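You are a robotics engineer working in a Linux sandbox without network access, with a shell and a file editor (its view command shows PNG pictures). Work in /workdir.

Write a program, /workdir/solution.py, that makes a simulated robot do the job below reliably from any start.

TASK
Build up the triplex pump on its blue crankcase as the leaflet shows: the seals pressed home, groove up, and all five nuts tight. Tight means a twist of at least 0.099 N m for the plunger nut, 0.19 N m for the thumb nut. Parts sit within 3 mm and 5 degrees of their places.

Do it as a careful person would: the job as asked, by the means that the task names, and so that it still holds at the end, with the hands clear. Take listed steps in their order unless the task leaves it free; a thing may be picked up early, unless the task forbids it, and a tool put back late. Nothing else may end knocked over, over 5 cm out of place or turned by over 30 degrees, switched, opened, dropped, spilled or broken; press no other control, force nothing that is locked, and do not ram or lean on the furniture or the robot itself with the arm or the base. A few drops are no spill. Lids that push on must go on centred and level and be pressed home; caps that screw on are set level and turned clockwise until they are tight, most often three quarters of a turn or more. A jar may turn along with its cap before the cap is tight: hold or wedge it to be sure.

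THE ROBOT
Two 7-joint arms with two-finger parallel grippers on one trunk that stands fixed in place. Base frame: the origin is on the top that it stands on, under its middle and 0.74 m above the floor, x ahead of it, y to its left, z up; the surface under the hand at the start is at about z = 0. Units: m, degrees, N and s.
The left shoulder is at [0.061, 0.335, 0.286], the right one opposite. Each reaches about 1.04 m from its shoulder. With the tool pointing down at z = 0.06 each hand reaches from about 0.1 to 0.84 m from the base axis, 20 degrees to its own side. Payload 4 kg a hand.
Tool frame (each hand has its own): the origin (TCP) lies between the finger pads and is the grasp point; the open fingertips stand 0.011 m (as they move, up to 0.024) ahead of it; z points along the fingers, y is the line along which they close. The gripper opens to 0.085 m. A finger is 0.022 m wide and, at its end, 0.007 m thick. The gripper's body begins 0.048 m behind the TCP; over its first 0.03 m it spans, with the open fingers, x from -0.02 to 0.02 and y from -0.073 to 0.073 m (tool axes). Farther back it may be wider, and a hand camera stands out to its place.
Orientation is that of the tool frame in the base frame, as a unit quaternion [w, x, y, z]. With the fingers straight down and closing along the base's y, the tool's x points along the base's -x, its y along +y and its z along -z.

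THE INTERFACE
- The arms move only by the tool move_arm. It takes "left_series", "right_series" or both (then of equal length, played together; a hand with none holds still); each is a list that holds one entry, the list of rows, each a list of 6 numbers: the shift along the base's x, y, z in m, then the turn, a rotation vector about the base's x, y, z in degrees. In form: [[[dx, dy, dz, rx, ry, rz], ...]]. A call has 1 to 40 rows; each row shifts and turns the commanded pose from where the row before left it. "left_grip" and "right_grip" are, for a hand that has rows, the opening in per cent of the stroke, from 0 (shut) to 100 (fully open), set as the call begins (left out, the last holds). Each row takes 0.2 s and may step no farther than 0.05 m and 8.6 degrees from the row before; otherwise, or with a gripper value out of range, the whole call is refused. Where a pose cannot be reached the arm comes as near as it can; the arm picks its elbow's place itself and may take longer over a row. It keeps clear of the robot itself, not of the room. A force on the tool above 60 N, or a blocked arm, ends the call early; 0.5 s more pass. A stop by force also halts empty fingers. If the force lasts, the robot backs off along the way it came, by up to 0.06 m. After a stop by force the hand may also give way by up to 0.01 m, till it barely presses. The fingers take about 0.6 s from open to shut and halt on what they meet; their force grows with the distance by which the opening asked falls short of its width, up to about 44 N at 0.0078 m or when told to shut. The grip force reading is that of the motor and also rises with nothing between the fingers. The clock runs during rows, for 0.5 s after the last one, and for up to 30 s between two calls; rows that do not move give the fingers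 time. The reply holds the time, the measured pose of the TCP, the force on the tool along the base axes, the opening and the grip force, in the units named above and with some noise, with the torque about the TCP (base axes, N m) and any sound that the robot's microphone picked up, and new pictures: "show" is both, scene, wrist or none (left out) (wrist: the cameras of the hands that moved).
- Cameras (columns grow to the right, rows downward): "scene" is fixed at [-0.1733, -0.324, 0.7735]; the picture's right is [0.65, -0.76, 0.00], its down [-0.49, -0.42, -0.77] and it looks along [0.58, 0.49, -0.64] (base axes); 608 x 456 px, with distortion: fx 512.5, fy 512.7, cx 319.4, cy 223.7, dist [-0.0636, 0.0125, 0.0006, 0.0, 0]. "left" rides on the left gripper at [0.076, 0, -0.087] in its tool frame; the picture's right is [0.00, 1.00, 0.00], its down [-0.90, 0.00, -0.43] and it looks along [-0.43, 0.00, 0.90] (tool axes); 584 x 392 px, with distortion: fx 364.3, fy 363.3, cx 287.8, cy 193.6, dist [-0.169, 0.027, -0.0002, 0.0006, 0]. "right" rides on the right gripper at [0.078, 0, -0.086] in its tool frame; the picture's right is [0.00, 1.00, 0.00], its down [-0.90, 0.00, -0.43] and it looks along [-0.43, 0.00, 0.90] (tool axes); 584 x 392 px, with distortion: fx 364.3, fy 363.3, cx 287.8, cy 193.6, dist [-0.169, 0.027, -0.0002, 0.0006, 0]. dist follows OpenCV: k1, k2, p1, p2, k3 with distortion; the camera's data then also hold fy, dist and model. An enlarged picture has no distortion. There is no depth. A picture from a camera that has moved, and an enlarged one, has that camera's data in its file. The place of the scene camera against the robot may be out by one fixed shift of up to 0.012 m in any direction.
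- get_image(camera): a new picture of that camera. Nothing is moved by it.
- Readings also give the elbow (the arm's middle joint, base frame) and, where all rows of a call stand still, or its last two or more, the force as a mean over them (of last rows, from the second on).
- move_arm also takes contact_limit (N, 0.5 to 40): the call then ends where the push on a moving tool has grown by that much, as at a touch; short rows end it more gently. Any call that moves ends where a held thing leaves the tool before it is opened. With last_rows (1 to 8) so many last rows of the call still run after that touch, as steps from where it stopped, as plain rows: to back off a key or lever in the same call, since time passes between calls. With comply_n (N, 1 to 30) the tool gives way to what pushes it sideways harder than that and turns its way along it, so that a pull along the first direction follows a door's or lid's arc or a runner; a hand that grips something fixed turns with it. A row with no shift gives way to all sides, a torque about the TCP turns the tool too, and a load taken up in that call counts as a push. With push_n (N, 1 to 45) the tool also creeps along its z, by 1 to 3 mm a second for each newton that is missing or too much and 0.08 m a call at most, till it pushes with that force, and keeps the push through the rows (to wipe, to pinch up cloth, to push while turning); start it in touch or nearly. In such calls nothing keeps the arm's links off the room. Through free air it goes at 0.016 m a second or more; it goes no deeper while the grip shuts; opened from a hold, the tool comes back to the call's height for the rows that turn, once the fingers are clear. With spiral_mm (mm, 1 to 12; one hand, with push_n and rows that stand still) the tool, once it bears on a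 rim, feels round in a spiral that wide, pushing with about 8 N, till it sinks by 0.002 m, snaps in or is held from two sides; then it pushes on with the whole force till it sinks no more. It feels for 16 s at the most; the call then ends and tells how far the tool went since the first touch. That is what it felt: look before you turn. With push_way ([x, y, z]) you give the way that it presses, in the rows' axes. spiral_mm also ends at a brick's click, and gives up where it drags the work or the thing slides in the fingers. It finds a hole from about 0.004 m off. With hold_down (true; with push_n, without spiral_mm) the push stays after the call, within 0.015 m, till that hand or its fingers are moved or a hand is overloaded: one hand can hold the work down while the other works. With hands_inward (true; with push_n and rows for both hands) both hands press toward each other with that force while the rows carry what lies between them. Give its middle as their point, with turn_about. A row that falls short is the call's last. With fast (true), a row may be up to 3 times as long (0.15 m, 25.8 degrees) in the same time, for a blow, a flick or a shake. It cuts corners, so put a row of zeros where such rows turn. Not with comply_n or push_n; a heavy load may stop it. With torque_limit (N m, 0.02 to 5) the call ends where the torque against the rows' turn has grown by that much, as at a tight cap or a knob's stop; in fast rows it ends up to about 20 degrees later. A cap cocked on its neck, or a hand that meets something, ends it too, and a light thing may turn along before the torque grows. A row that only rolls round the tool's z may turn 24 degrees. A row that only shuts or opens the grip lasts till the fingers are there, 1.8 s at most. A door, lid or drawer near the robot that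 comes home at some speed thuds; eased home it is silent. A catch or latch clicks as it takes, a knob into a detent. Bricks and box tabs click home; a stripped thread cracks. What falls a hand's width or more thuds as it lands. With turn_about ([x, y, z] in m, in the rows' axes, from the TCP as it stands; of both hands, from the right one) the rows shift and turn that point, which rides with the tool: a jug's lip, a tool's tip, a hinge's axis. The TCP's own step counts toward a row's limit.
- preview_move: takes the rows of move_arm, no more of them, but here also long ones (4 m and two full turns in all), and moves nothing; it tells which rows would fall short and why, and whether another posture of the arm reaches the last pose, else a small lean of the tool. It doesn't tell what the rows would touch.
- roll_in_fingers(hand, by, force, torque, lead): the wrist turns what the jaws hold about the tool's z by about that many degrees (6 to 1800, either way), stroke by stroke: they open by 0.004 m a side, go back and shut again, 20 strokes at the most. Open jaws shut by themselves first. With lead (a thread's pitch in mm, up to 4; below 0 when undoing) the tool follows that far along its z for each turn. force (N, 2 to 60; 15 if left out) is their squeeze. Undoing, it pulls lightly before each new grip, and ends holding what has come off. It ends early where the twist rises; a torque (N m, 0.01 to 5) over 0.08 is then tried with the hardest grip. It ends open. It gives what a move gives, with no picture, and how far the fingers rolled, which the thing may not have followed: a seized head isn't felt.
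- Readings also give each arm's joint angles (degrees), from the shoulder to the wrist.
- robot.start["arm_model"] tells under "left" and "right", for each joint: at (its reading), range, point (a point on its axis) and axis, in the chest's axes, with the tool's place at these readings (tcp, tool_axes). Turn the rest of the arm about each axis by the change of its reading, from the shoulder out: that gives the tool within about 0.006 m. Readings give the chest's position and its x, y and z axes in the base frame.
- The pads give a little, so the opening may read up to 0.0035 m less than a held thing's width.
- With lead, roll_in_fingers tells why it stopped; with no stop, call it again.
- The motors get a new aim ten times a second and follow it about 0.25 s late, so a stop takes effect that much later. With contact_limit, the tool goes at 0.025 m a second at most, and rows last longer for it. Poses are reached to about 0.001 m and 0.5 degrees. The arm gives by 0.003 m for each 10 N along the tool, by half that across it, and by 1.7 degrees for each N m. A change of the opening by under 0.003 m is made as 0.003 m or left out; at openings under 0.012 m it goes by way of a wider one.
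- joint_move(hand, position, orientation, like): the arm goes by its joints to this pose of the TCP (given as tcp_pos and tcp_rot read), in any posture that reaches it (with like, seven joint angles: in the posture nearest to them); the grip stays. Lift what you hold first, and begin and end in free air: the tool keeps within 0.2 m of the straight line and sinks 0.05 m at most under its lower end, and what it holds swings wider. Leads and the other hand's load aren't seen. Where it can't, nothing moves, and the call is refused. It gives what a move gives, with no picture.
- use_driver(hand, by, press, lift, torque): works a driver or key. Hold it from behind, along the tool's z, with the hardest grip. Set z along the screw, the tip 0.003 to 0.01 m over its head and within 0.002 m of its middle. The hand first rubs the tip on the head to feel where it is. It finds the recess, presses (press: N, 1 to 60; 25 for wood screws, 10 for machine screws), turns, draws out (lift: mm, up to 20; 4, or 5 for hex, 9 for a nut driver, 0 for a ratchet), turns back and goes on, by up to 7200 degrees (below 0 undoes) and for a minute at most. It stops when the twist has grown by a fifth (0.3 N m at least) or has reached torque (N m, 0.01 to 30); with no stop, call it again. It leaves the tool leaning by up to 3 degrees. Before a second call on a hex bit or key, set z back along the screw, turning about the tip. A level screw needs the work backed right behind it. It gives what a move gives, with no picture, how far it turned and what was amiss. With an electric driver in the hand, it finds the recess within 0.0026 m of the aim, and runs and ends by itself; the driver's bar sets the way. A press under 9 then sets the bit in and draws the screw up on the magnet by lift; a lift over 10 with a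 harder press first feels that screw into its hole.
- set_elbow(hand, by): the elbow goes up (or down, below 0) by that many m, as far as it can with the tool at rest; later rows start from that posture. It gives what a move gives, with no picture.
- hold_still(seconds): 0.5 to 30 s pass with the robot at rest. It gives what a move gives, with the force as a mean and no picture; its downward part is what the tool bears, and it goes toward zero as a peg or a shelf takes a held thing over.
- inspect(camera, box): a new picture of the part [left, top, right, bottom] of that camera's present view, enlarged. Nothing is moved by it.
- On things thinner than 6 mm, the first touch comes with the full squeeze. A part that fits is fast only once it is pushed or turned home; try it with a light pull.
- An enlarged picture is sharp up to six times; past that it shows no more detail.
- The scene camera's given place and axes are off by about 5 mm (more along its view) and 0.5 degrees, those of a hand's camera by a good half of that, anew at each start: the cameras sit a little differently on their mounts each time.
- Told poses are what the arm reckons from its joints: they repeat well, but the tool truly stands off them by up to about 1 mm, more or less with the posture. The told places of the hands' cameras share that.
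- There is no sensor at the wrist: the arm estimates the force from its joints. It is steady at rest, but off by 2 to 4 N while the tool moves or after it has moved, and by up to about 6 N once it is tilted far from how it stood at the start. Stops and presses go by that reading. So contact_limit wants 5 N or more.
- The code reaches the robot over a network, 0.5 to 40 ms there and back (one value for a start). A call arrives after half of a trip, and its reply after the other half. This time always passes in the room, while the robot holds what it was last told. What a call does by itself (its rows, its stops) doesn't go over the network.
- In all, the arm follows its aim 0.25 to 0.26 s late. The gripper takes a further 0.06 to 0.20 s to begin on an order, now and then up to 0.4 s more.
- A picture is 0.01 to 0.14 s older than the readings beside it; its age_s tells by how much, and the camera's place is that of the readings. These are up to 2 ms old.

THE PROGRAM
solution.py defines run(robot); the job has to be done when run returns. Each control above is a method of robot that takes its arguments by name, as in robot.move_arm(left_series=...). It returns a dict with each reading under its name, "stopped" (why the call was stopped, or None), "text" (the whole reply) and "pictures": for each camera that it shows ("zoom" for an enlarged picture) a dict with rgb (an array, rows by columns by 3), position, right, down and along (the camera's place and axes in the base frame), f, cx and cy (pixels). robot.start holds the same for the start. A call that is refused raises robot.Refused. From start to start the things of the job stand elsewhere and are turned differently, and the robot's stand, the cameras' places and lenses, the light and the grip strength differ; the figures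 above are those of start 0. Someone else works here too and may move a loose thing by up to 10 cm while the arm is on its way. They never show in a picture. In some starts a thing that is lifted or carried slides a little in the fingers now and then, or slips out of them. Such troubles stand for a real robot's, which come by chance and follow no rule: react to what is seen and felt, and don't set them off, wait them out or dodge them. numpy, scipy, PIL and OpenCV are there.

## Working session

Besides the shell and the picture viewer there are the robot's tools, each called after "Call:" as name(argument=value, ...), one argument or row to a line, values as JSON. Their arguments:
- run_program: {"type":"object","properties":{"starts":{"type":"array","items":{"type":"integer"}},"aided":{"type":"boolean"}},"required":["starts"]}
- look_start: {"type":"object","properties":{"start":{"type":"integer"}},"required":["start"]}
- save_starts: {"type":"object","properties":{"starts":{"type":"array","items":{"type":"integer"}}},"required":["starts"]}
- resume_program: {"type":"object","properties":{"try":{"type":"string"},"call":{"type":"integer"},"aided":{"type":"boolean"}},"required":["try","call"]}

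Start 0 reads:
t: 0.0
left_tcp_pos: [0.4516, 0.4483, 0.4]
left_tcp_rot: [0.001, -0.001, 1.0, 0.0]
left_contact_force: [0.0, 0.0, 0.0]
left_ft_torque: [0.0, 0.0, 0.0]
left_width: 0.0852
left_finger_force: 0.1
left_joint angles: [5.7, 13.5, 30.9, 75.3, -6.9, 92.9, -155.9]
left_elbow: [0.162, 0.326, 0.694]
right_tcp_pos: [0.3765, 0.015, 0.3587]
right_tcp_rot: [0.0, 0.001, 1.0, 0.0]
right_contact_force: [0.0, 0.0, 0.0]
right_ft_torque: [0.0, 0.0, 0.0]
right_width: 0.0852
right_finger_force: 0.0
right_joint angles: [48.2, 21.4, 1.3, 70.3, -0.5, 88.2, 133.0]
right_elbow: [0.166, -0.219, 0.6779]
chest position: [0.0001, -0.0, 0.2858]
chest axes: [[1.0, -0.0004, 0.0], [0.0004, 1.0, 0.0], [0.0, 0.0, 1.0]]
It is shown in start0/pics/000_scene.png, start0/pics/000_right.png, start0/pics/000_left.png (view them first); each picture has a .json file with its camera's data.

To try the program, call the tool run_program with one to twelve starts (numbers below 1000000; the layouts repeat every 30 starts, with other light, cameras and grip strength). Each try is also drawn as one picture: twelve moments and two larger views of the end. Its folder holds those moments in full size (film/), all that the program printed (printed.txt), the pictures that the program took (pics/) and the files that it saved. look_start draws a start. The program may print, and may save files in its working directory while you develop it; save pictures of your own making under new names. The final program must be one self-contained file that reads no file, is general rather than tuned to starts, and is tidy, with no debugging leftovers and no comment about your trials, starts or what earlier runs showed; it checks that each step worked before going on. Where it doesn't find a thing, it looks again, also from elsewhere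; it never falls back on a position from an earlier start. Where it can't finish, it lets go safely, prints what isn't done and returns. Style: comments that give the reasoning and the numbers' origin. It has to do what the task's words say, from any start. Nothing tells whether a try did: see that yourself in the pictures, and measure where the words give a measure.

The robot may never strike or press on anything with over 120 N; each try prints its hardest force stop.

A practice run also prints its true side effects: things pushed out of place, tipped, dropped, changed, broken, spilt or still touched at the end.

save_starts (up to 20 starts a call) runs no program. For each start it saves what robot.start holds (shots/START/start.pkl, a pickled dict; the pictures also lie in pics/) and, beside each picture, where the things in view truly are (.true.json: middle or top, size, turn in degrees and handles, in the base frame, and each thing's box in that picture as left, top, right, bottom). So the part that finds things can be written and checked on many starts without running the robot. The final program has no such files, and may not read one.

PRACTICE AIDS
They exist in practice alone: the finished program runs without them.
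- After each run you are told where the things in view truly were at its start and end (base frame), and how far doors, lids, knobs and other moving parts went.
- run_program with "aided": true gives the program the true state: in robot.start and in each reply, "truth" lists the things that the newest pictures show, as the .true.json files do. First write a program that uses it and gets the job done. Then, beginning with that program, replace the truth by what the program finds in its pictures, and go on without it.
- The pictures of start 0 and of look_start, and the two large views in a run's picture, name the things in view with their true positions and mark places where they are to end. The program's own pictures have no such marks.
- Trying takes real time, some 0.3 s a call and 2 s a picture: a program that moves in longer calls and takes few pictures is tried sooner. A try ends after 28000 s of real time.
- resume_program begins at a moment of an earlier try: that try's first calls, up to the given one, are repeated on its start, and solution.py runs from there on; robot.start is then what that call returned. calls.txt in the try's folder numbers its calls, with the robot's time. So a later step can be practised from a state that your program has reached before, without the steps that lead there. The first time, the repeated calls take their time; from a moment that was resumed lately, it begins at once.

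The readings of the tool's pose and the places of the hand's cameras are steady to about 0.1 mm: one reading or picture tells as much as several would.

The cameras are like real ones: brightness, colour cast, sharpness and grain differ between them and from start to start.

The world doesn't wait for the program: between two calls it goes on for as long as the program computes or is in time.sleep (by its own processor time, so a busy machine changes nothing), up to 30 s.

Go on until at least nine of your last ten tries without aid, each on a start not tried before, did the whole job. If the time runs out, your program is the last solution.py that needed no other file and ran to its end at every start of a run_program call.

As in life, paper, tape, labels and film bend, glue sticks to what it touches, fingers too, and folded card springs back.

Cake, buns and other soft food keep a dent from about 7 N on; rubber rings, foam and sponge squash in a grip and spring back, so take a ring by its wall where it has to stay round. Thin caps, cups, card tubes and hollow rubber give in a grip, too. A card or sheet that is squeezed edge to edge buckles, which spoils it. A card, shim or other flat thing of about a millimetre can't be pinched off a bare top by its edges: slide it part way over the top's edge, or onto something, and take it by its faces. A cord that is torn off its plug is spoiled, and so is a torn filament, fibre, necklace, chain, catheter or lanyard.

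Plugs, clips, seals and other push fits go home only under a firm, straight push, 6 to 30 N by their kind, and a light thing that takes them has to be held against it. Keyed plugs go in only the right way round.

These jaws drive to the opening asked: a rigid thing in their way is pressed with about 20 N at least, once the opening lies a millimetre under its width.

```bash
cd /workdir; ls -laR . | head -50; cat start0/pics/*.json | head -100; nproc; free -g; python3 -c "import cv2, scipy, numpy; print(cv2.__version__, scipy.__version__, numpy.__version__)"; pip list 2>/dev/null
```

```text
.:
total 16
drwxr-xr-x  4 agent agent 4096 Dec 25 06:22 .
drwxr-xr-x 22 root  root  4096 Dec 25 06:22 ..
drwxr-xr-x  2 agent agent 4096 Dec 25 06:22 pics
drwxr-xr-x  3 agent agent 4096 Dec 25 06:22 start0

./pics:
total 8
drwxr-xr-x 2 agent agent 4096 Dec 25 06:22 .
drwxr-xr-x 4 agent agent 4096 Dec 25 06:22 ..

./start0:
total 12
drwxr-xr-x 3 agent agent 4096 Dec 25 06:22 .
drwxr-xr-x 4 agent agent 4096 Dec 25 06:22 ..
drwxr-xr-x 2 agent agent 4096 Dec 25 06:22 pics

./start0/pics:
total 956
drwxr-xr-x 2 agent agent   4096 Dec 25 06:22 .
drwxr-xr-x 3 agent agent   4096 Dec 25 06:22 ..
-rw-r--r-- 1 agent agent    268 Jan  1  1970 000_left.json
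-rw-r--r-- 1 agent agent 270629 Jan  1  1970 000_left.png
-rw-r--r-- 1 agent agent    274 Jan  1  1970 000_right.json
-rw-r--r-- 1 agent agent 327978 Jan  1  1970 000_right.png
-rw-r--r-- 1 agent agent    274 Jan  1  1970 000_scene.json
-rw-r--r-- 1 agent agent 349454 Jan  1  1970 000_scene.png
{"position": [0.3756, 0.4485, 0.4881], "right": [-0.0014, 1.0, 0.0004], "down": [0.9009, 0.0011, 0.434], "along": [0.434, 0.001, -0.9009], "f": 364.3, "cx": 287.8, "cy": 193.6, "fy": 363.3, "dist": [-0.169, 0.027, -0.0002, 0.0006, 0], "model": "radial", "age_s": 0.13}{"position": [0.2979, 0.0147, 0.4444], "right": [0.0009, 1.0, -0.0001], "down": [0.9012, -0.0007, 0.4334], "along": [0.4334, -0.0005, -0.9012], "f": 364.3, "cx": 287.8, "cy": 193.6, "fy": 363.3, "dist": [-0.169, 0.027, -0.0002, 0.0006, 0], "model": "radial", "age_s": 0.117}{"position": [-0.1733, -0.324, 0.7735], "right": [0.6454, -0.7639, 0.0], "down": [-0.4914, -0.4152, -0.7656], "along": [0.5848, 0.4941, -0.6433], "f": 512.5, "cx": 319.4, "cy": 223.7, "fy": 512.7, "dist": [-0.0636, 0.0125, 0.0006, 0.0, 0], "model": "radial", "age_s": 0.131}2
               total        used        free      shared  buff/cache   available
Mem:               3           0           3           0           0           3
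Swap:              0           0           0
4.12.0 1.16.1 2.3.5
```

View /workdir/start0/pics/000_scene.png

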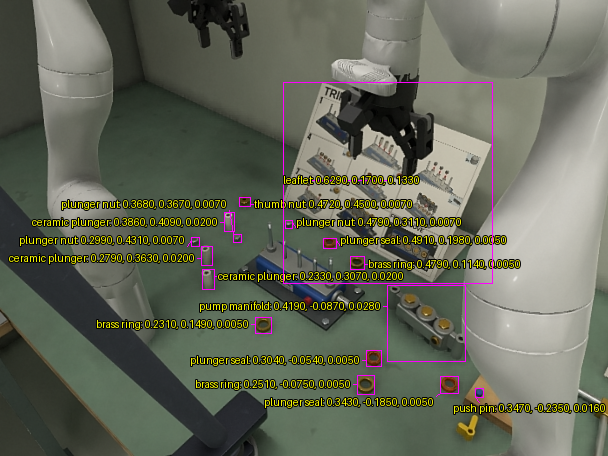

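View /workdir/start0/pics/000_right.png

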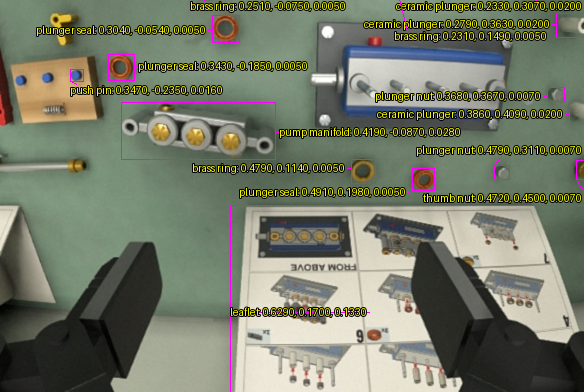

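View /workdir/start0/pics/000_left.png

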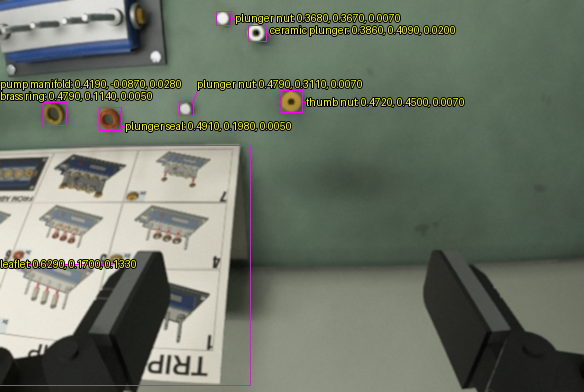

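Call:
save_starts(
  starts=[0,1,2,3,4,5,6,7,8,9,10,11,12,13,14,15,16,17,18,19],
)

```text
shots/0: start.pkl, pics/000_scene.true.json, pics/000_right.true.json, pics/000_left.true.json
shots/1: start.pkl, pics/000_scene.true.json, pics/000_right.true.json, pics/000_left.true.json
shots/2: start.pkl, pics/000_scene.true.json, pics/000_right.true.json, pics/000_left.true.json
shots/3: start.pkl, pics/000_scene.true.json, pics/000_right.true.json, pics/000_left.true.json
shots/4: start.pkl, pics/000_scene.true.json, pics/000_right.true.json, pics/000_left.true.json
shots/5: start.pkl, pics/000_scene.true.json, pics/000_right.true.json, pics/000_left.true.json
shots/6: start.pkl, pics/000_scene.true.json, pics/000_right.true.json, pics/000_left.true.json
shots/7: start.pkl, pics/000_scene.true.json, pics/000_right.true.json, pics/000_left.true.json
shots/8: start.pkl, pics/000_scene.true.json, pics/000_right.true.json, pics/000_left.true.json
shots/9: start.pkl, pics/000_scene.true.json, pics/000_right.true.json, pics/000_left.true.json
shots/10: start.pkl, pics/000_scene.true.json, pics/000_right.true.json, pics/000_left.true.json
shots/11: start.pkl, pics/000_scene.true.json, pics/000_right.true.json, pics/000_left.true.json
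shots/12: start.pkl, pics/000_scene.true.json, pics/000_right.true.json, pics/000_left.true.json
shots/13: start.pkl, pics/000_scene.true.json, pics/000_right.true.json, pics/000_left.true.json
shots/14: start.pkl, pics/000_scene.true.json, pics/000_right.true.json, pics/000_left.true.json
shots/15: start.pkl, pics/000_scene.true.json, pics/000_right.true.json, pics/000_left.true.json
shots/16: start.pkl, pics/000_scene.true.json, pics/000_right.true.json, pics/000_left.true.json
shots/17: start.pkl, pics/000_scene.true.json, pics/000_right.true.json, pics/000_left.true.json
shots/18: start.pkl, pics/000_scene.true.json, pics/000_right.true.json, pics/000_left.true.json
shots/19: start.pkl, pics/000_scene.true.json, pics/000_right.true.json, pics/000_left.true.json
```

```bash
cd /workdir; ls shots/0 shots/0/pics; cat shots/0/pics/000_scene.true.json; echo; cat shots/0/pics/000_right.true.json; python3 -c "
import pickle
d=pickle.load(open('shots/0/start.pkl','rb'))
for k,v in d.items():
    if k=='pictures':
        for c,p in v.items(): print(c,{a:(b if a!='rgb' else b.shape) for a,b in p.items()})
    else: print(k,repr(v))
"
```

```text
shots/0:
pics
start.pkl

shots/0/pics:
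000_left.json
000_left.png
000_left.true.json
000_right.json
000_right.png
000_right.true.json
000_scene.json
000_scene.png
000_scene.true.json
{"time_s": 0.0, "things": [{"name": "ceramic plunger", "centre": [0.279, 0.363, 0.02], "size": [0.018, 0.018, 0.04], "yaw": 40.0, "tilt": 0, "foot_top_z": [0.0, 0.04], "box": [201, 246, 212, 265]}, {"name": "brass ring", "centre": [0.251, -0.075, 0.005], "size": [0.03, 0.03, 0.01], "yaw": 85.0, "tilt": 0, "foot_top_z": [0.0, 0.01], "box": [357, 375, 374, 394]}, {"name": "ceramic plunger", "centre": [0.233, 0.307, 0.02], "size": [0.018, 0.018, 0.04], "yaw": -107.0, "tilt": 0, "foot_top_z": [0.0, 0.04], "box": [202, 269, 214, 289]}, {"name": "brass ring", "centre": [0.231, 0.149, 0.005], "size": [0.03, 0.03, 0.01], "yaw": 119.0, "tilt": 0, "foot_top_z": [0.0, 0.01], "box": [255, 317, 271, 333]}, {"name": "ceramic plunger", "centre": [0.386, 0.409, 0.02], "size": [0.018, 0.018, 0.04], "yaw": -109.0, "tilt": 0, "foot_top_z": [0.0, 0.04], "box": [224, 212, 234, 231]}, {"name": "brass ring", "centre": [0.479, 0.114, 0.005], "size": [0.03, 0.03, 0.01], "yaw": 120.0, "tilt": 0, "foot_top_z": [0.0, 0.01], "box": [350, 256, 364, 269]}, {"name": "pump manifold", "centre": [0.419, -0.087, 0.028], "size": [0.176, 0.05, 0.056], "yaw": 81.0, "tilt": 0, "foot_top_z": [0.0, 0.056], "box": [387, 285, 465, 361]}, {"name": "plunger nut", "centre": [0.368, 0.367, 0.007], "size": [0.016, 0.016, 0.013], "yaw": 133.0, "tilt": 0, "foot_top_z": [0.0, 0.013], "box": [233, 234, 241, 242]}, {"name": "plunger seal", "centre": [0.304, -0.054, 0.005], "size": [0.028, 0.028, 0.009], "yaw": 49.0, "tilt": 0, "foot_top_z": [0.0, 0.009], "box": [366, 350, 381, 366]}, {"name": "plunger nut", "centre": [0.299, 0.431, 0.007], "size": [0.016, 0.016, 0.013], "yaw": 80.0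, "tilt": 0, "foot_top_z": [0.0, 0.013], "box": [191, 237, 199, 246]}, {"name": "plunger seal", "centre": [0.491, 0.198, 0.005], "size": [0.028, 0.028, 0.009], "yaw": -47.0, "tilt": 0, "foot_top_z": [0.0, 0.009], "box": [323, 238, 336, 248]}, {"name": "plunger nut", "centre": [0.479, 0.311, 0.007], "size": [0.016, 0.016, 0.013], "yaw": -132.0, "tilt": 0, "foot_top_z": [0.0, 0.013], "box": [285, 220, 292, 228]}, {"name": "plunger seal", "centre": [0.343, -0.185, 0.005], "size": [0.028, 0.028, 0.009], "yaw": -57.0, "tilt": 0, "foot_top_z": [0.0, 0.009], "box": [440, 376, 458, 393]}, {"name": "thumb nut", "centre": [0.472, 0.45, 0.007], "size": [0.026, 0.026, 0.014], "yaw": -107.0, "tilt": 0, "foot_top_z": [0.0, 0.014], "box": [239, 197, 250, 206]}, {"name": "leaflet", "centre": [0.629, 0.17, 0.133], "size": [0.42, 0.193, 0.265], "yaw": -90.0, "tilt": 0, "foot_top_z": [0.0, 0.265], "box": [283, 82, 492, 283]}, {"name": "push pin", "centre": [0.347, -0.235, 0.016], "size": [0.012, 0.012, 0.027], "yaw": -90.0, "tilt": 0, "foot_top_z": [0.002, 0.029], "box": [475, 388, 483, 397]}]}
{"time_s": 0.0, "things": [{"name": "ceramic plunger", "centre": [0.279, 0.363, 0.02], "size": [0.018, 0.018, 0.04], "yaw": 40.0, "tilt": 0, "foot_top_z": [0.0, 0.04], "box": [556, 13, 592, 37]}, {"name": "brass ring", "centre": [0.251, -0.075, 0.005], "size": [0.03, 0.03, 0.01], "yaw": 85.0, "tilt": 0, "foot_top_z": [0.0, 0.01], "box": [190, -33, 220, -5]}, {"name": "ceramic plunger", "centre": [0.233, 0.307, 0.02], "size": [0.018, 0.018, 0.04], "yaw": -107.0, "tilt": 0, "foot_top_z": [0.0, 0.04], "box": [525, -17, 548, -8]}, {"name": "brass ring", "centre": [0.231, 0.149, 0.005], "size": [0.03, 0.03, 0.01], "yaw": 119.0, "tilt": 0, "foot_top_z": [0.0, 0.01], "box": [394, -31, 421, -21]}, {"name":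 "ceramic plunger", "centre": [0.386, 0.409, 0.02], "size": [0.018, 0.018, 0.04], "yaw": -109.0, "tilt": 0, "foot_top_z": [0.0, 0.04], "box": [569, 101, 600, 123]}, {"name": "brass ring", "centre": [0.479, 0.114, 0.005], "size": [0.03, 0.03, 0.01], "yaw": 120.0, "tilt": 0, "foot_top_z": [0.0, 0.01], "box": [351, 159, 375, 183]}, {"name": "pump manifold", "centre": [0.419, -0.087, 0.028], "size": [0.176, 0.05, 0.056], "yaw": 81.0, "tilt": 0, "foot_top_z": [0.0, 0.056], "box": [121, 102, 275, 159]}, {"name": "plunger nut", "centre": [0.368, 0.367, 0.007], "size": [0.016, 0.016, 0.013], "yaw": 133.0, "tilt": 0, "foot_top_z": [0.0, 0.013], "box": [547, 87, 564, 101]}, {"name": "plunger seal", "centre": [0.304, -0.054, 0.005], "size": [0.028, 0.028, 0.009], "yaw": 49.0, "tilt": 0, "foot_top_z": [0.0, 0.009], "box": [212, 15, 239, 42]}, {"name": "plunger nut", "centre": [0.299, 0.431, 0.007], "size": [0.016, 0.016, 0.013], "yaw": 80.0, "tilt": 0, "foot_top_z": [0.0, 0.013]}, {"name": "plunger seal", "centre": [0.491, 0.198, 0.005], "size": [0.028, 0.028, 0.009], "yaw": -47.0, "tilt": 0, "foot_top_z": [0.0, 0.009], "box": [412, 168, 434, 190]}, {"name": "plunger nut", "centre": [0.479, 0.311, 0.007], "size": [0.016, 0.016, 0.013], "yaw": -132.0, "tilt": 0, "foot_top_z": [0.0, 0.013], "box": [494, 165, 509, 179]}, {"name": "plunger seal", "centre": [0.343, -0.185, 0.005], "size": [0.028, 0.028, 0.009], "yaw": -57.0, "tilt": 0, "foot_top_z": [0.0, 0.009], "box": [108, 54, 134, 80]}, {"name": "thumb nut", "centre": [0.472, 0.45, 0.007], "size": [0.026, 0.026, 0.014], "yaw": -107.0, "tilt": 0, "foot_top_z": [0.0, 0.014], "box": [576, 160, 594, 179]}, {"name": "leaflet", "centre": [0.629, 0.17, 0.133], "size": [0.42, 0.193, 0.265], "yaw": -90.0, "tilt": 0, "foot_top_z": [0.0, 0.265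], "box": [230, 205, 587, 421]}, {"name": "push pin", "centre": [0.347, -0.235, 0.016], "size": [0.012, 0.012, 0.027], "yaw": -90.0, "tilt": 0, "foot_top_z": [0.002, 0.029], "box": [70, 69, 83, 81]}]}stopped None
text 't: 0.0\nleft_tcp_pos: [0.4516, 0.4483, 0.4]\nleft_tcp_rot: [0.001, -0.001, 1.0, 0.0]\nleft_contact_force: [0.0, 0.0, 0.0]\nleft_ft_torque: [0.0, 0.0, 0.0]\nleft_width: 0.0852\nleft_finger_force: 0.1\nleft_joint angles: [5.7, 13.5, 30.9, 75.3, -6.9, 92.9, -155.9]\nleft_elbow: [0.162, 0.326, 0.694]\nright_tcp_pos: [0.3765, 0.015, 0.3587]\nright_tcp_rot: [0.0, 0.001, 1.0, 0.0]\nright_contact_force: [0.0, 0.0, 0.0]\nright_ft_torque: [0.0, 0.0, 0.0]\nright_width: 0.0852\nright_finger_force: 0.0\nright_joint angles: [48.2, 21.4, 1.3, 70.3, -0.5, 88.2, 133.0]\nright_elbow: [0.166, -0.219, 0.6779]\nchest position: [0.0001, -0.0, 0.2858]\nchest axes: [[1.0, -0.0004, 0.0], [0.0004, 1.0, 0.0], [0.0, 0.0, 1.0]]'
t 0.0
left_tcp_pos [0.4516, 0.4483, 0.4]
left_tcp_rot [0.001, -0.001, 1.0, 0.0]
left_contact_force [0.0, 0.0, 0.0]
left_ft_torque [0.0, 0.0, 0.0]
left_width 0.0852
left_finger_force 0.1
left_joint angles [5.7, 13.5, 30.9, 75.3, -6.9, 92.9, -155.9]
left_elbow [0.162, 0.326, 0.694]
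right_tcp_pos [0.3765, 0.015, 0.3587]
right_tcp_rot [0.0, 0.001, 1.0, 0.0]
right_contact_force [0.0, 0.0, 0.0]
right_ft_torque [0.0, 0.0, 0.0]
right_width 0.0852
right_finger_force 0.0
right_joint angles [48.2, 21.4, 1.3, 70.3, -0.5, 88.2, 133.0]
right_elbow [0.166, -0.219, 0.6779]
chest position [0.0001, -0.0, 0.2858]
chest axes [[1.0, -0.0004, 0.0], [0.0004, 1.0, 0.0], [0.0, 0.0, 1.0]]
scene {'position': array([-0.1733, -0.324 ,  0.7735]), 'right': array([ 0.6454, -0.7639,  0.    ]), 'down': array([-0.4914, -0.4152, -0.7656]), 'along': array([ 0.5848,  0.4941, -0.6433]), 'f': 512.5, 'cx': 319.4, 'cy': 223.7, 'fy': 512.7, 'dist': array([-0.0636,  0.0125,  0.0006,  0.    ,  0.    ]), 'model': 'radial', 'age_s': 0.131, 'rgb': (456, 608, 3)}
right {'position': array([0.2979, 0.0147, 0.4444]), 'right': array([ 9.e-04,  1.e+00, -1.e-04]), 'down': array([ 9.012e-01, -7.000e-04,  4.334e-01]), 'along': array([ 4.334e-01, -5.000e-04, -9.012e-01]), 'f': 364.3, 'cx': 287.8, 'cy': 193.6, 'fy': 363.3, 'dist': array([-0.169 ,  0.027 , -0.0002,  0.0006,  0.    ]), 'model': 'radial', 'age_s': 0.117, 'rgb': (392, 584, 3)}
left {'position': array([0.3756, 0.4485, 0.4881]), 'right': array([-1.4e-03,  1.0e+00,  4.0e-04]), 'down': array([0.9009, 0.0011, 0.434 ]), 'along': array([ 0.434 ,  0.001 , -0.9009]), 'f': 364.3, 'cx': 287.8, 'cy': 193.6, 'fy': 363.3, 'dist': array([-0.169 ,  0.027 , -0.0002,  0.0006,  0.    ]), 'model': 'radial', 'age_s': 0.13, 'rgb': (392, 584, 3)}
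arm_model {'left': {'at': [5.7, 13.52, 30.91, 75.34, -6.9, 92.88, -155.93], 'range': [[-175.0, 175.0], [-126.0, 126.0], [-175.0, 175.0], [2.0, 145.0], [-175.0, 175.0], [-117.0, 117.0], [-175.0, 175.0]], 'point': [[0.06, 0.33, -0.1283], [0.0605, 0.3353, 0.0], [0.1101, 0.3368, 0.2046], [0.1617, 0.3262, 0.4084], [0.3542, 0.4055, 0.4184], [0.4508, 0.4487, 0.4239], [0.4512, 0.4486, 0.2565]], 'axis': [[0.0, 0.0, -1.0], [0.0993, 0.9951, 0.0], [0.2326, -0.0232, 0.9723], [-0.4118, 0.9033, 0.1201], [0.9113, 0.4085, 0.052], [-0.409, 0.9125, 0.0], [0.0016, 0.0007, -1.0]], 'slides': [False, False, False, False, False, False, False], 'tcp': [0.4514, 0.4487, 0.1144], 'tool_axes': [[-1.0, -0.0013, -0.0016], [-0.0013, 1.0, 0.0007], [0.0016, 0.0007, -1.0]]}, 'right': {'at': [48.16, 21.41, 1.3, 70.3, -0.45, 88.24, 133.01], 'range': [[-175.0, 175.0], [-126.0, 126.0], [-175.0, 175.0], [2.0, 145.0], [-175.0, 175.0], [-117.0, 117.0], [-175.0, 175.0]], 'point': [[0.06, -0.33, -0.1283], [0.064, -0.3336, 0.0], [0.12, -0.2806, 0.1959], [0.1665, -0.2191, 0.3917], [0.3042, -0.0625, 0.3855], [0.3763, 0.0149, 0.3823], [0.3763, 0.0151, 0.2149]], 'axis': [[0.0, 0.0, 1.0], [-0.745, 0.6671, 0.0], [-0.2435, -0.2719, -0.931], [-0.7307, 0.6827, -0.0083], [-0.6826, -0.7302, 0.0298], [-0.7305, 0.6829, -0.0003], [-0.0009, -0.0004, 1.0]], 'slides': [False, False, False, False, False, False, False], 'tcp': [0.3765, 0.0152, 0.0728], 'tool_axes': [[-1.0, 0.001, -0.0009], [0.001, 1.0, 0.0004], [0.0009, 0.0004, -1.0]]}}
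```

Call:
save_starts(
  starts=[20,21,22,23,24,25,26,27,28,29],
)

```text
shots/20: start.pkl, pics/000_scene.true.json, pics/000_right.true.json, pics/000_left.true.json
shots/21: start.pkl, pics/000_scene.true.json, pics/000_right.true.json, pics/000_left.true.json
shots/22: start.pkl, pics/000_scene.true.json, pics/000_right.true.json, pics/000_left.true.json
shots/23: start.pkl, pics/000_scene.true.json, pics/000_right.true.json, pics/000_left.true.json
shots/24: start.pkl, pics/000_scene.true.json, pics/000_right.true.json, pics/000_left.true.json
shots/25: start.pkl, pics/000_scene.true.json, pics/000_right.true.json, pics/000_left.true.json
shots/26: start.pkl, pics/000_scene.true.json, pics/000_right.true.json, pics/000_left.true.json
shots/27: start.pkl, pics/000_scene.true.json, pics/000_right.true.json, pics/000_left.true.json
shots/28: start.pkl, pics/000_scene.true.json, pics/000_right.true.json, pics/000_left.true.json
shots/29: start.pkl, pics/000_scene.true.json, pics/000_right.true.json, pics/000_left.true.json
```

```bash
cd /workdir; mkdir -p dev view; cat > dev/mont.py <<'E'
import pickle,numpy as np,sys
from PIL import Image,ImageDraw
def mont(ims,cols,out,labels=None,scale=1):
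    ims=[Image.fromarray(i) if isinstance(i,np.ndarray) else i for i in ims]
    if scale!=1: ims=[i.resize((int(i.width*scale),int(i.height*scale)),Image.LANCZOS) for i in ims]
    w=max(i.width for i in ims);h=max(i.height for i in ims)
    rows=(len(ims)+cols-1)//cols
    M=Image.new('RGB',(w*cols,h*rows))
    for k,i in enumerate(ims):
        M.paste(i,((k%cols)*w,(k//cols)*h))
        if labels: ImageDraw.Draw(M).text(((k%cols)*w+3,(k//cols)*h+3),str(labels[k]),fill=(255,255,0))
    M.save(out)
if __name__=='__main__':
    for a in (0,6,12):
        ims=[pickle.load(open(f'shots/{s}/start.pkl','rb'))['pictures']['scene']['rgb'] for s in range(a,a+6)]
        mont(ims,3,f'view/sc{a}.png',list(range(a,a+6)))
E
python3 dev/mont.py
python3 - <<'E'
import json,collections
for s in range(30):
    T={}
    for c in ('scene','left','right'):
        for t in json.load(open(f'/workdir/shots/{s}/pics/000_{c}.true.json'))['things']:
            T[(t['name'],tuple(t['centre']))]=t
    print(s,dict(collections.Counter(k[0] for k in T)))
E
```

```text
0 {'ceramic plunger': 3, 'brass ring': 3, 'pump manifold': 1, 'plunger nut': 3, 'plunger seal': 3, 'thumb nut': 1, 'leaflet': 1, 'push pin': 1}
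1 {'ceramic plunger': 3, 'brass ring': 3, 'pump manifold': 1, 'plunger nut': 3, 'plunger seal': 3, 'thumb nut': 2, 'push pin': 1}
2 {'ceramic plunger': 3, 'brass ring': 3, 'pump manifold': 1, 'plunger nut': 3, 'plunger seal': 3, 'thumb nut': 1, 'push pin': 1, 'trigger spring': 1}
3 {'ceramic plunger': 3, 'brass ring': 2, 'pump manifold': 1, 'plunger nut': 3, 'plunger seal': 3, 'thumb nut': 2, 'push pin': 1, 'trigger spring': 1}
4 {'ceramic plunger': 3, 'brass ring': 3, 'pump manifold': 1, 'plunger nut': 3, 'plunger seal': 3, 'thumb nut': 1, 'leaflet': 1, 'safety catch': 1}
5 {'ceramic plunger': 3, 'brass ring': 3, 'pump manifold': 1, 'plunger nut': 3, 'plunger seal': 3, 'thumb nut': 2, 'push pin': 1}
6 {'ceramic plunger': 3, 'brass ring': 3, 'pump manifold': 1, 'plunger nut': 3, 'plunger seal': 3, 'thumb nut': 2, 'push pin': 1}
7 {'ceramic plunger': 3, 'brass ring': 3, 'pump manifold': 1, 'plunger nut': 3, 'plunger seal': 3, 'thumb nut': 2, 'push pin': 1}
8 {'ceramic plunger': 2, 'brass ring': 3, 'pump manifold': 1, 'plunger nut': 2, 'plunger seal': 3, 'thumb nut': 2, 'leaflet': 1, 'push pin': 1, 'safety catch': 1}
9 {'ceramic plunger': 3, 'brass ring': 3, 'pump manifold': 1, 'plunger nut': 3, 'plunger seal': 3, 'thumb nut': 2, 'push pin': 1}
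10 {'ceramic plunger': 3, 'brass ring': 3, 'pump manifold': 1, 'plunger nut': 3, 'plunger seal': 3, 'thumb nut': 2, 'leaflet': 1}
11 {'ceramic plunger': 3, 'brass ring': 2, 'pump manifold': 1, 'plunger nut': 3, 'plunger seal': 3, 'thumb nut': 2, 'leaflet': 1, 'push pin': 1}
12 {'ceramic plunger': 3, 'brass ring': 3, 'pump manifold': 1, 'plunger nut': 3, 'plunger seal': 3, 'thumb nut': 2, 'leaflet': 1}
13 {'ceramic plunger': 3, 'brass ring': 2, 'pump manifold': 1, 'plunger nut': 3, 'plunger seal': 3, 'thumb nut': 2, 'push pin': 1, 'leaflet': 1}
14 {'ceramic plunger': 3, 'brass ring': 3, 'pump manifold': 1, 'plunger nut': 3, 'plunger seal': 3, 'thumb nut': 2, 'leaflet': 1}
15 {'ceramic plunger': 3, 'brass ring': 3, 'pump manifold': 1, 'plunger nut': 3, 'plunger seal': 3, 'thumb nut': 2, 'leaflet': 1}
16 {'brass ring': 3, 'ceramic plunger': 2, 'pump manifold': 1, 'plunger nut': 3, 'plunger seal': 3, 'thumb nut': 2, 'leaflet': 1, 'safety catch': 1}
17 {'ceramic plunger': 3, 'brass ring': 3, 'pump manifold': 1, 'plunger nut': 3, 'plunger seal': 3, 'thumb nut': 2, 'leaflet': 1}
18 {'ceramic plunger': 3, 'brass ring': 2, 'pump manifold': 1, 'plunger nut': 3, 'plunger seal': 3, 'thumb nut': 2, 'leaflet': 1, 'push pin': 1}
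19 {'ceramic plunger': 3, 'brass ring': 3, 'pump manifold': 1, 'plunger nut': 3, 'plunger seal': 3, 'thumb nut': 2, 'leaflet': 1}
20 {'ceramic plunger': 3, 'brass ring': 3, 'pump manifold': 1, 'plunger nut': 3, 'plunger seal': 3, 'thumb nut': 2, 'leaflet': 1}
21 {'ceramic plunger': 3, 'brass ring': 3, 'pump manifold': 1, 'plunger nut': 3, 'plunger seal': 3, 'thumb nut': 2, 'leaflet': 1}
22 {'ceramic plunger': 3, 'brass ring': 3, 'pump manifold': 1, 'plunger nut': 3, 'plunger seal': 3, 'thumb nut': 2, 'leaflet': 1}
23 {'ceramic plunger': 3, 'brass ring': 3, 'pump manifold': 1, 'plunger nut': 3, 'plunger seal': 3, 'thumb nut': 2, 'leaflet': 1}
24 {'ceramic plunger': 3, 'brass ring': 3, 'pump manifold': 1, 'plunger nut': 3, 'plunger seal': 3, 'thumb nut': 2, 'leaflet': 1}
25 {'ceramic plunger': 3, 'brass ring': 3, 'pump manifold': 1, 'plunger nut': 3, 'plunger seal': 3, 'thumb nut': 2, 'leaflet': 1}
26 {'ceramic plunger': 3, 'brass ring': 3, 'pump manifold': 1, 'plunger nut': 3, 'plunger seal': 3, 'thumb nut': 2, 'leaflet': 1}
27 {'ceramic plunger': 3, 'brass ring': 3, 'pump manifold': 1, 'plunger nut': 3, 'plunger seal': 3, 'thumb nut': 2, 'leaflet': 1}
28 {'ceramic plunger': 3, 'brass ring': 3, 'pump manifold': 1, 'plunger nut': 3, 'plunger seal': 3, 'thumb nut': 2, 'leaflet': 1}
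29 {'ceramic plunger': 3, 'brass ring': 3, 'pump manifold': 1, 'plunger nut': 2, 'plunger seal': 3, 'thumb nut': 2, 'leaflet': 1}
```

View /workdir/view/sc0.png

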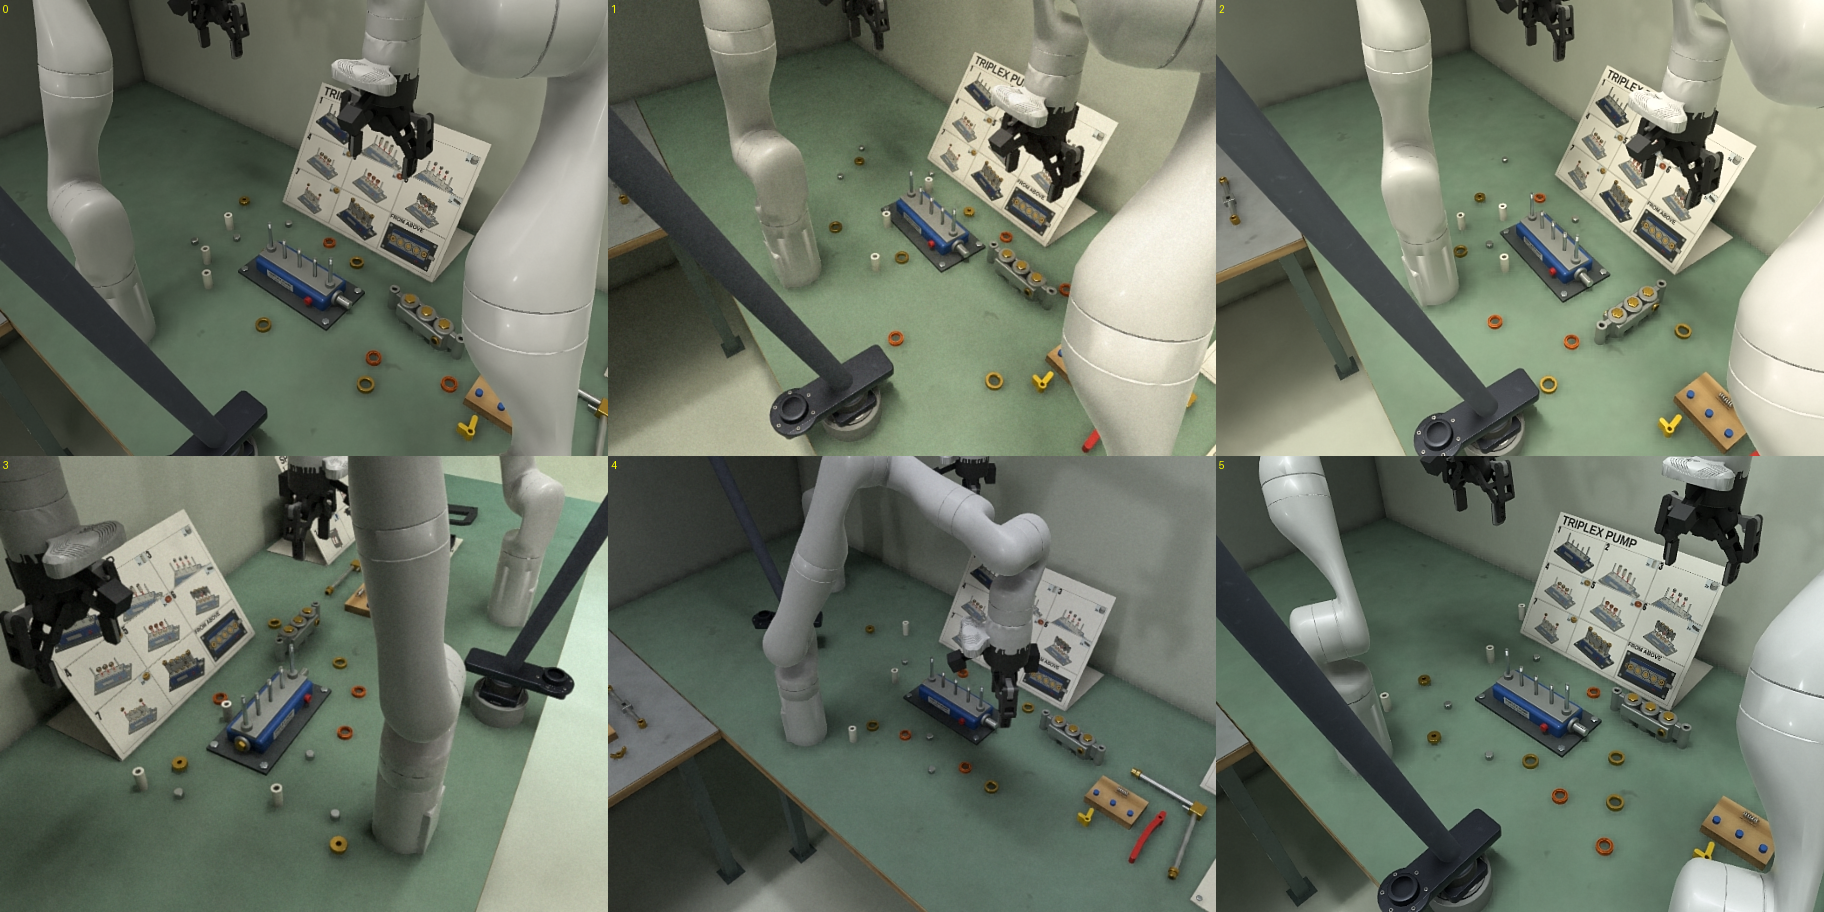

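```bash
cd /workdir; python3 - <<'E'
import json,collections,pickle,numpy as np,cv2
from PIL import Image,ImageDraw
S=1500
im=Image.new('RGB',(1500,900),'white');d=ImageDraw.Draw(im)
def px(x,y): return (750-(y-0.1)*S*1.0,880-(x+0.0)*S*0.9)
col={'ceramic plunger':'black','brass ring':'goldenrod','plunger nut':'gray','plunger seal':'red','thumb nut':'green','pump manifold':'blue'}
R=collections.defaultdict(list)
for s in range(30):
    T={}
    for c in ('scene','left','right'):
        for t in json.load(open(f'/workdir/shots/{s}/pics/000_{c}.true.json'))['things']:
            T[(t['name'],tuple(t['centre']))]=t
    st=pickle.load(open(f'shots/{s}/start.pkl','rb'))
    m=[t for t in T.values() if t['name']=='pump manifold'][0]
    l=[t for t in T.values() if t['name']=='leaflet']
    print(s,'L',st['left_tcp_pos'],st['left_tcp_rot'],'R',st['right_tcp_pos'],st['right_tcp_rot'],'man',m['centre'][:2],m['yaw'],'leaf',[(t['centre'],t['yaw']) for t in l],'cam',st['pictures']['scene']['position'], st['pictures']['left']['rgb'].shape, st['pictures']['left']['f'])
    for t in T.values():
        R[t['name']].append(t['centre']+[t['tilt']])
        x,y=px(*t['centre'][:2]); r=6
        d.ellipse([x-r,y-r,x+r,y+r],fill=col.get(t['name'],'cyan'))
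for x in np.arange(0,.7,.1):
    d.line([px(x,-.4),px(x,.6)],fill='lightgray'); d.text(px(x,.58),f'{x:.1f}',fill='black')
for y in np.arange(-.4,.7,.1):
    d.line([px(0,y),px(.65,y)],fill='lightgray'); d.text(px(0.02,y),f'{y:.1f}',fill='black')
im.save('view/dist.png')
for k,v in R.items(): print(k,np.min(v,0),np.max(v,0))
E
```

```text
0 L [0.4516, 0.4483, 0.4] [0.001, -0.001, 1.0, 0.0] R [0.3765, 0.015, 0.3587] [0.0, 0.001, 1.0, 0.0] man [0.419, -0.087] 81.0 leaf [([0.629, 0.17, 0.133], -90.0)] cam [-0.1733 -0.324   0.7735] (392, 584, 3) 364.3
1 L [0.357, 0.4994, 0.3684] [0.0, 0.0, 1.0, 0.0] R [0.3754, 0.0281, 0.2939] [0.0, 0.0, 1.0, 0.0] man [0.412, 0.039] -87.0 leaf [] cam [-0.1018 -0.3264  0.7565] (392, 584, 3) 364.3
2 L [0.398, 0.4277, 0.3874] [0.0, -0.001, 1.0, -0.001] R [0.372, 0.0567, 0.3016] [0.0, 0.001, 1.0, 0.0] man [0.33, 0.046] -177.0 leaf [] cam [-0.1264 -0.2997  0.7638] (392, 584, 3) 364.3
3 L [0.4106, 0.5192, 0.337] [0.0, 0.0, 1.0, 0.0] R [0.3746, 0.0353, 0.2705] [0.0, 0.001, 1.0, 0.0] man [0.44, -0.02] -90.0 leaf [] cam [-0.0585  0.8407  0.7298] (392, 584, 3) 364.3
4 L [0.4594, -0.0245, 0.4012] [0.001, -0.001, 1.0, -0.002] R [0.4664, -0.5742, 0.3058] [0.0, 0.0, 1.0, -0.001] man [0.676, -0.395] -49.0 leaf [([0.607, -0.072, 0.133], -45.0)] cam [ 0.2992 -1.3341  1.0304] (392, 584, 3) 364.3
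5 L [0.3568, 0.2905, 0.3955] [-0.001, 0.0, 1.0, -0.001] R [0.4545, -0.0693, 0.376] [0.001, 0.001, 1.0, -0.001] man [0.473, -0.023] 90.0 leaf [] cam [-0.2021 -0.3506  0.7392] (392, 584, 3) 364.3
6 L [0.3298, 0.1803, 0.3933] [0.0, 0.0, 1.0, 0.0] R [0.3619, -0.1022, 0.3719] [0.0, 0.001, 1.0, 0.0] man [0.541, -0.085] 0.0 leaf [] cam [-0.1164  0.9805  0.3386] (392, 584, 3) 364.3
7 L [0.3892, 0.2453, 0.3559] [0.0, 0.0, 1.0, 0.0] R [0.3734, -0.048, 0.3206] [0.0, 0.0, 1.0, 0.0] man [0.42, -0.11] -107.0 leaf [] cam [0.0691 0.8891 0.6918] (392, 584, 3) 364.3
8 L [0.5417, -0.0422, 0.3155] [0.0, 0.0, 1.0, 0.0] R [0.4149, -0.421, 0.3053] [0.0, 0.0, 1.0, 0.001] man [0.524, -0.139] -60.0 leaf [([0.607, -0.001, 0.133], -45.0)] cam [ 0.5526 -1.0245  0.8171] (392, 584, 3) 364.3
9 L [0.5076, 0.3874, 0.3352] [0.0, 0.0, 1.0, 0.0] R [0.3683, -0.0773, 0.3365] [0.001, 0.0, 1.0, 0.0] man [0.474, 0.0] 86.0 leaf [] cam [-0.1689 -0.3408  0.7089] (392, 584, 3) 364.3
10 L [0.3458, 0.5149, 0.3668] [0.0, 0.0, 1.0, 0.0] R [0.3707, 0.0613, 0.3063] [0.0, 0.001, 1.0, 0.0] man [0.482, -0.12] -177.0 leaf [([0.629, 0.22, 0.133], -90.0)] cam [0.0568 0.1827 1.0304] (392, 584, 3) 364.3
11 L [0.4309, 0.4553, 0.3618] [0.0, 0.0, 1.0, 0.0] R [0.3761, 0.0162, 0.2714] [0.001, -0.001, 1.0, 0.0] man [0.442, -0.05] 82.0 leaf [([0.621, 0.161, 0.133], -89.0)] cam [0.0079 0.8613 0.63  ] (392, 584, 3) 364.3
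12 L [0.4588, 0.0293, 0.3907] [0.0, 0.0, 1.0, -0.001] R [0.4678, -0.4178, 0.3283] [0.0, 0.0, 1.0, 0.0] man [0.627, -0.346] -44.0 leaf [([0.611, -0.008, 0.133], -46.0)] cam [ 0.3634 -1.0289  0.6313] (392, 584, 3) 364.3
13 L [0.3763, 0.5015, 0.3728] [0.0, 0.001, 1.0, 0.0] R [0.3738, 0.0422, 0.2709] [0.0, 0.0, 1.0, 0.0] man [0.46, 0.273] 102.0 leaf [([0.629, 0.22, 0.133], -90.0)] cam [-0.0355  0.959   0.6561] (392, 584, 3) 364.3
14 L [0.3951, 0.2353, 0.3285] [0.0, 0.0, 1.0, 0.0] R [0.3647, -0.0912, 0.3546] [0.0, 0.0, 1.0, 0.0] man [0.462, -0.069] -108.0 leaf [([0.63, 0.206, 0.133], -91.0)] cam [-0.2763 -0.4065  0.7209] (392, 584, 3) 364.3
15 L [0.4733, 0.411, 0.3531] [0.0, 0.0, 1.0, 0.0] R [0.3763, -0.0131, 0.3448] [0.001, 0.0, 1.0, 0.0] man [0.459, -0.055] 107.0 leaf [([0.629, 0.17, 0.133], -90.0)] cam [-0.2011 -0.3987  0.6121] (392, 584, 3) 364.3
16 L [0.4599, -0.0126, 0.3676] [0.001, 0.0, 1.0, 0.0] R [0.4093, -0.4754, 0.3744] [0.002, 0.0, 1.0, -0.001] man [0.709, -0.266] -115.0 leaf [([0.552, -0.025, 0.133], -45.0)] cam [ 0.6418 -1.3108  0.8657] (392, 584, 3) 364.3
17 L [0.4543, -0.0671, 0.3677] [-0.001, 0.0, 1.0, 0.0] R [0.3861, -0.5295, 0.3679] [-0.001, 0.001, 1.0, 0.0] man [0.667, -0.3] -46.0 leaf [([0.607, -0.001, 0.133], -45.0)] cam [ 0.4334 -1.0058  0.7436] (392, 584, 3) 364.3
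18 L [0.4271, 0.459, 0.34] [0.001, 0.001, 1.0, 0.0] R [0.3716, 0.0583, 0.3259] [0.0, 0.001, 1.0, 0.0] man [0.291, 0.031] -161.0 leaf [([0.579, 0.22, 0.133], -90.0)] cam [-0.1673 -0.3125  0.7591] (392, 584, 3) 364.3
19 L [0.4692, 0.558, 0.3354] [0.0, 0.0, 1.0, 0.0] R [0.4521, 0.0837, 0.3226] [0.0, 0.0, 1.0, 0.0] man [0.232, 0.256] -69.0 leaf [([0.619, 0.239, 0.133], -90.0)] cam [-0.1402 -0.1619  0.8775] (392, 584, 3) 364.3
20 L [0.453, -0.0791, 0.3196] [0.0, 0.0, 1.0, 0.0] R [0.3861, -0.5981, 0.3529] [0.0, 0.0, 1.0, 0.0] man [0.643, -0.304] 108.0 leaf [([0.681, -0.083, 0.133], -44.0)] cam [-0.0831 -0.1374  0.9083] (392, 584, 3) 364.3
21 L [0.4647, 0.282, 0.3343] [0.0, 0.0, 1.0, 0.0] R [0.4545, -0.0677, 0.3657] [0.0, 0.0, 1.0, 0.0] man [0.529, -0.11] 164.0 leaf [([0.629, 0.17, 0.133], -90.0)] cam [ 0.0066 -0.1439  0.8932] (392, 584, 3) 364.3
22 L [0.54, -0.06, 0.3168] [0.0, 0.001, 1.0, -0.001] R [0.3744, -0.5657, 0.3255] [0.0, 0.0, 1.0, 0.0] man [0.593, -0.407] 119.0 leaf [([0.607, -0.001, 0.133], -45.0)] cam [ 0.434  -1.0196  0.6023] (392, 584, 3) 364.3
23 L [0.4412, 0.4111, 0.3257] [0.001, 0.0, 1.0, 0.0] R [0.3761, -0.0058, 0.3436] [0.0, 0.001, 1.0, 0.0] man [0.423, -0.06] -99.0 leaf [([0.62, 0.202, 0.133], -93.0)] cam [0.1479 0.9232 0.6428] (392, 584, 3) 364.3
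24 L [0.5433, -0.0079, 0.3039] [0.0, -0.001, 1.0, 0.001] R [0.3746, -0.5029, 0.3143] [0.0, 0.0, 1.0, 0.0] man [0.578, -0.22] -60.0 leaf [([0.602, 0.004, 0.133], -45.0)] cam [ 0.5793 -0.9549  0.6141] (392, 584, 3) 364.3
25 L [0.4581, 0.029, 0.3724] [-0.001, 0.0, 1.0, 0.0] R [0.373, -0.2688, 0.3907] [0.0, -0.001, 1.0, 0.0] man [0.523, -0.282] -38.0 leaf [([0.55, 0.034, 0.133], -44.0)] cam [ 0.5597 -0.7625  0.7269] (392, 584, 3) 364.3
26 L [0.4302, 0.456, 0.3094] [0.001, 0.002, 1.0, -0.001] R [0.3742, 0.0367, 0.2963] [0.0, 0.0, 1.0, 0.0] man [0.159, -0.099] 34.0 leaf [([0.622, 0.319, 0.133], -88.0)] cam [-0.2602 -0.35    0.7451] (392, 584, 3) 364.3
27 L [0.4551, -0.0665, 0.3661] [0.0, -0.001, 1.0, 0.0] R [0.3782, -0.4418, 0.383] [0.0, -0.001, 1.0, 0.0] man [0.672, -0.329] -14.0 leaf [([0.607, -0.001, 0.133], -45.0)] cam [ 0.5807 -0.8801  0.7318] (392, 584, 3) 364.3
28 L [0.4599, -0.0028, 0.3664] [0.0, -0.001, 1.0, 0.0] R [0.3766, -0.5012, 0.3178] [0.0, 0.0, 1.0, 0.0] man [0.708, -0.359] 48.0 leaf [([0.607, -0.001, 0.133], -45.0)] cam [ 0.7339 -0.8703  0.6893] (392, 584, 3) 364.3
29 L [0.543, -0.021, 0.2983] [0.0, 0.0, 1.0, 0.0] R [0.4001, -0.4827, 0.3893] [0.0, 0.0, 1.0, 0.0] man [0.608, -0.377] -69.0 leaf [([0.62, -0.021, 0.133], -45.0)] cam [ 0.5378 -1.2471  0.9509] (392, 584, 3) 364.3
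ceramic plunger [ 0.024 -0.36   0.02   0.   ] [0.587 0.56  0.02  0.   ]
brass ring [ 0.118 -0.619  0.005  0.   ] [0.759 0.397 0.005 0.   ]
pump manifold [ 0.159 -0.407  0.028  0.   ] [0.709 0.273 0.028 0.   ]
plunger nut [ 0.138 -0.464  0.007  0.   ] [0.498 0.636 0.007 0.   ]
plunger seal [ 0.104 -0.624  0.005  0.   ] [0.752 0.438 0.005 0.   ]
thumb nut [ 0.102 -0.315  0.007  0.   ] [0.608 0.606 0.007 0.   ]
leaflet [ 0.55  -0.083  0.133  0.   ] [0.681 0.319 0.133 0.   ]
push pin [ 0.297 -0.486  0.016  0.   ] [ 0.694 -0.135  0.016  0.   ]
trigger spring [ 0.337 -0.225  0.025  0.   ] [ 0.387 -0.175  0.025  0.   ]
safety catch [ 0.594 -0.605  0.01   1.   ] [ 0.665 -0.535  0.01   1.   ]
```

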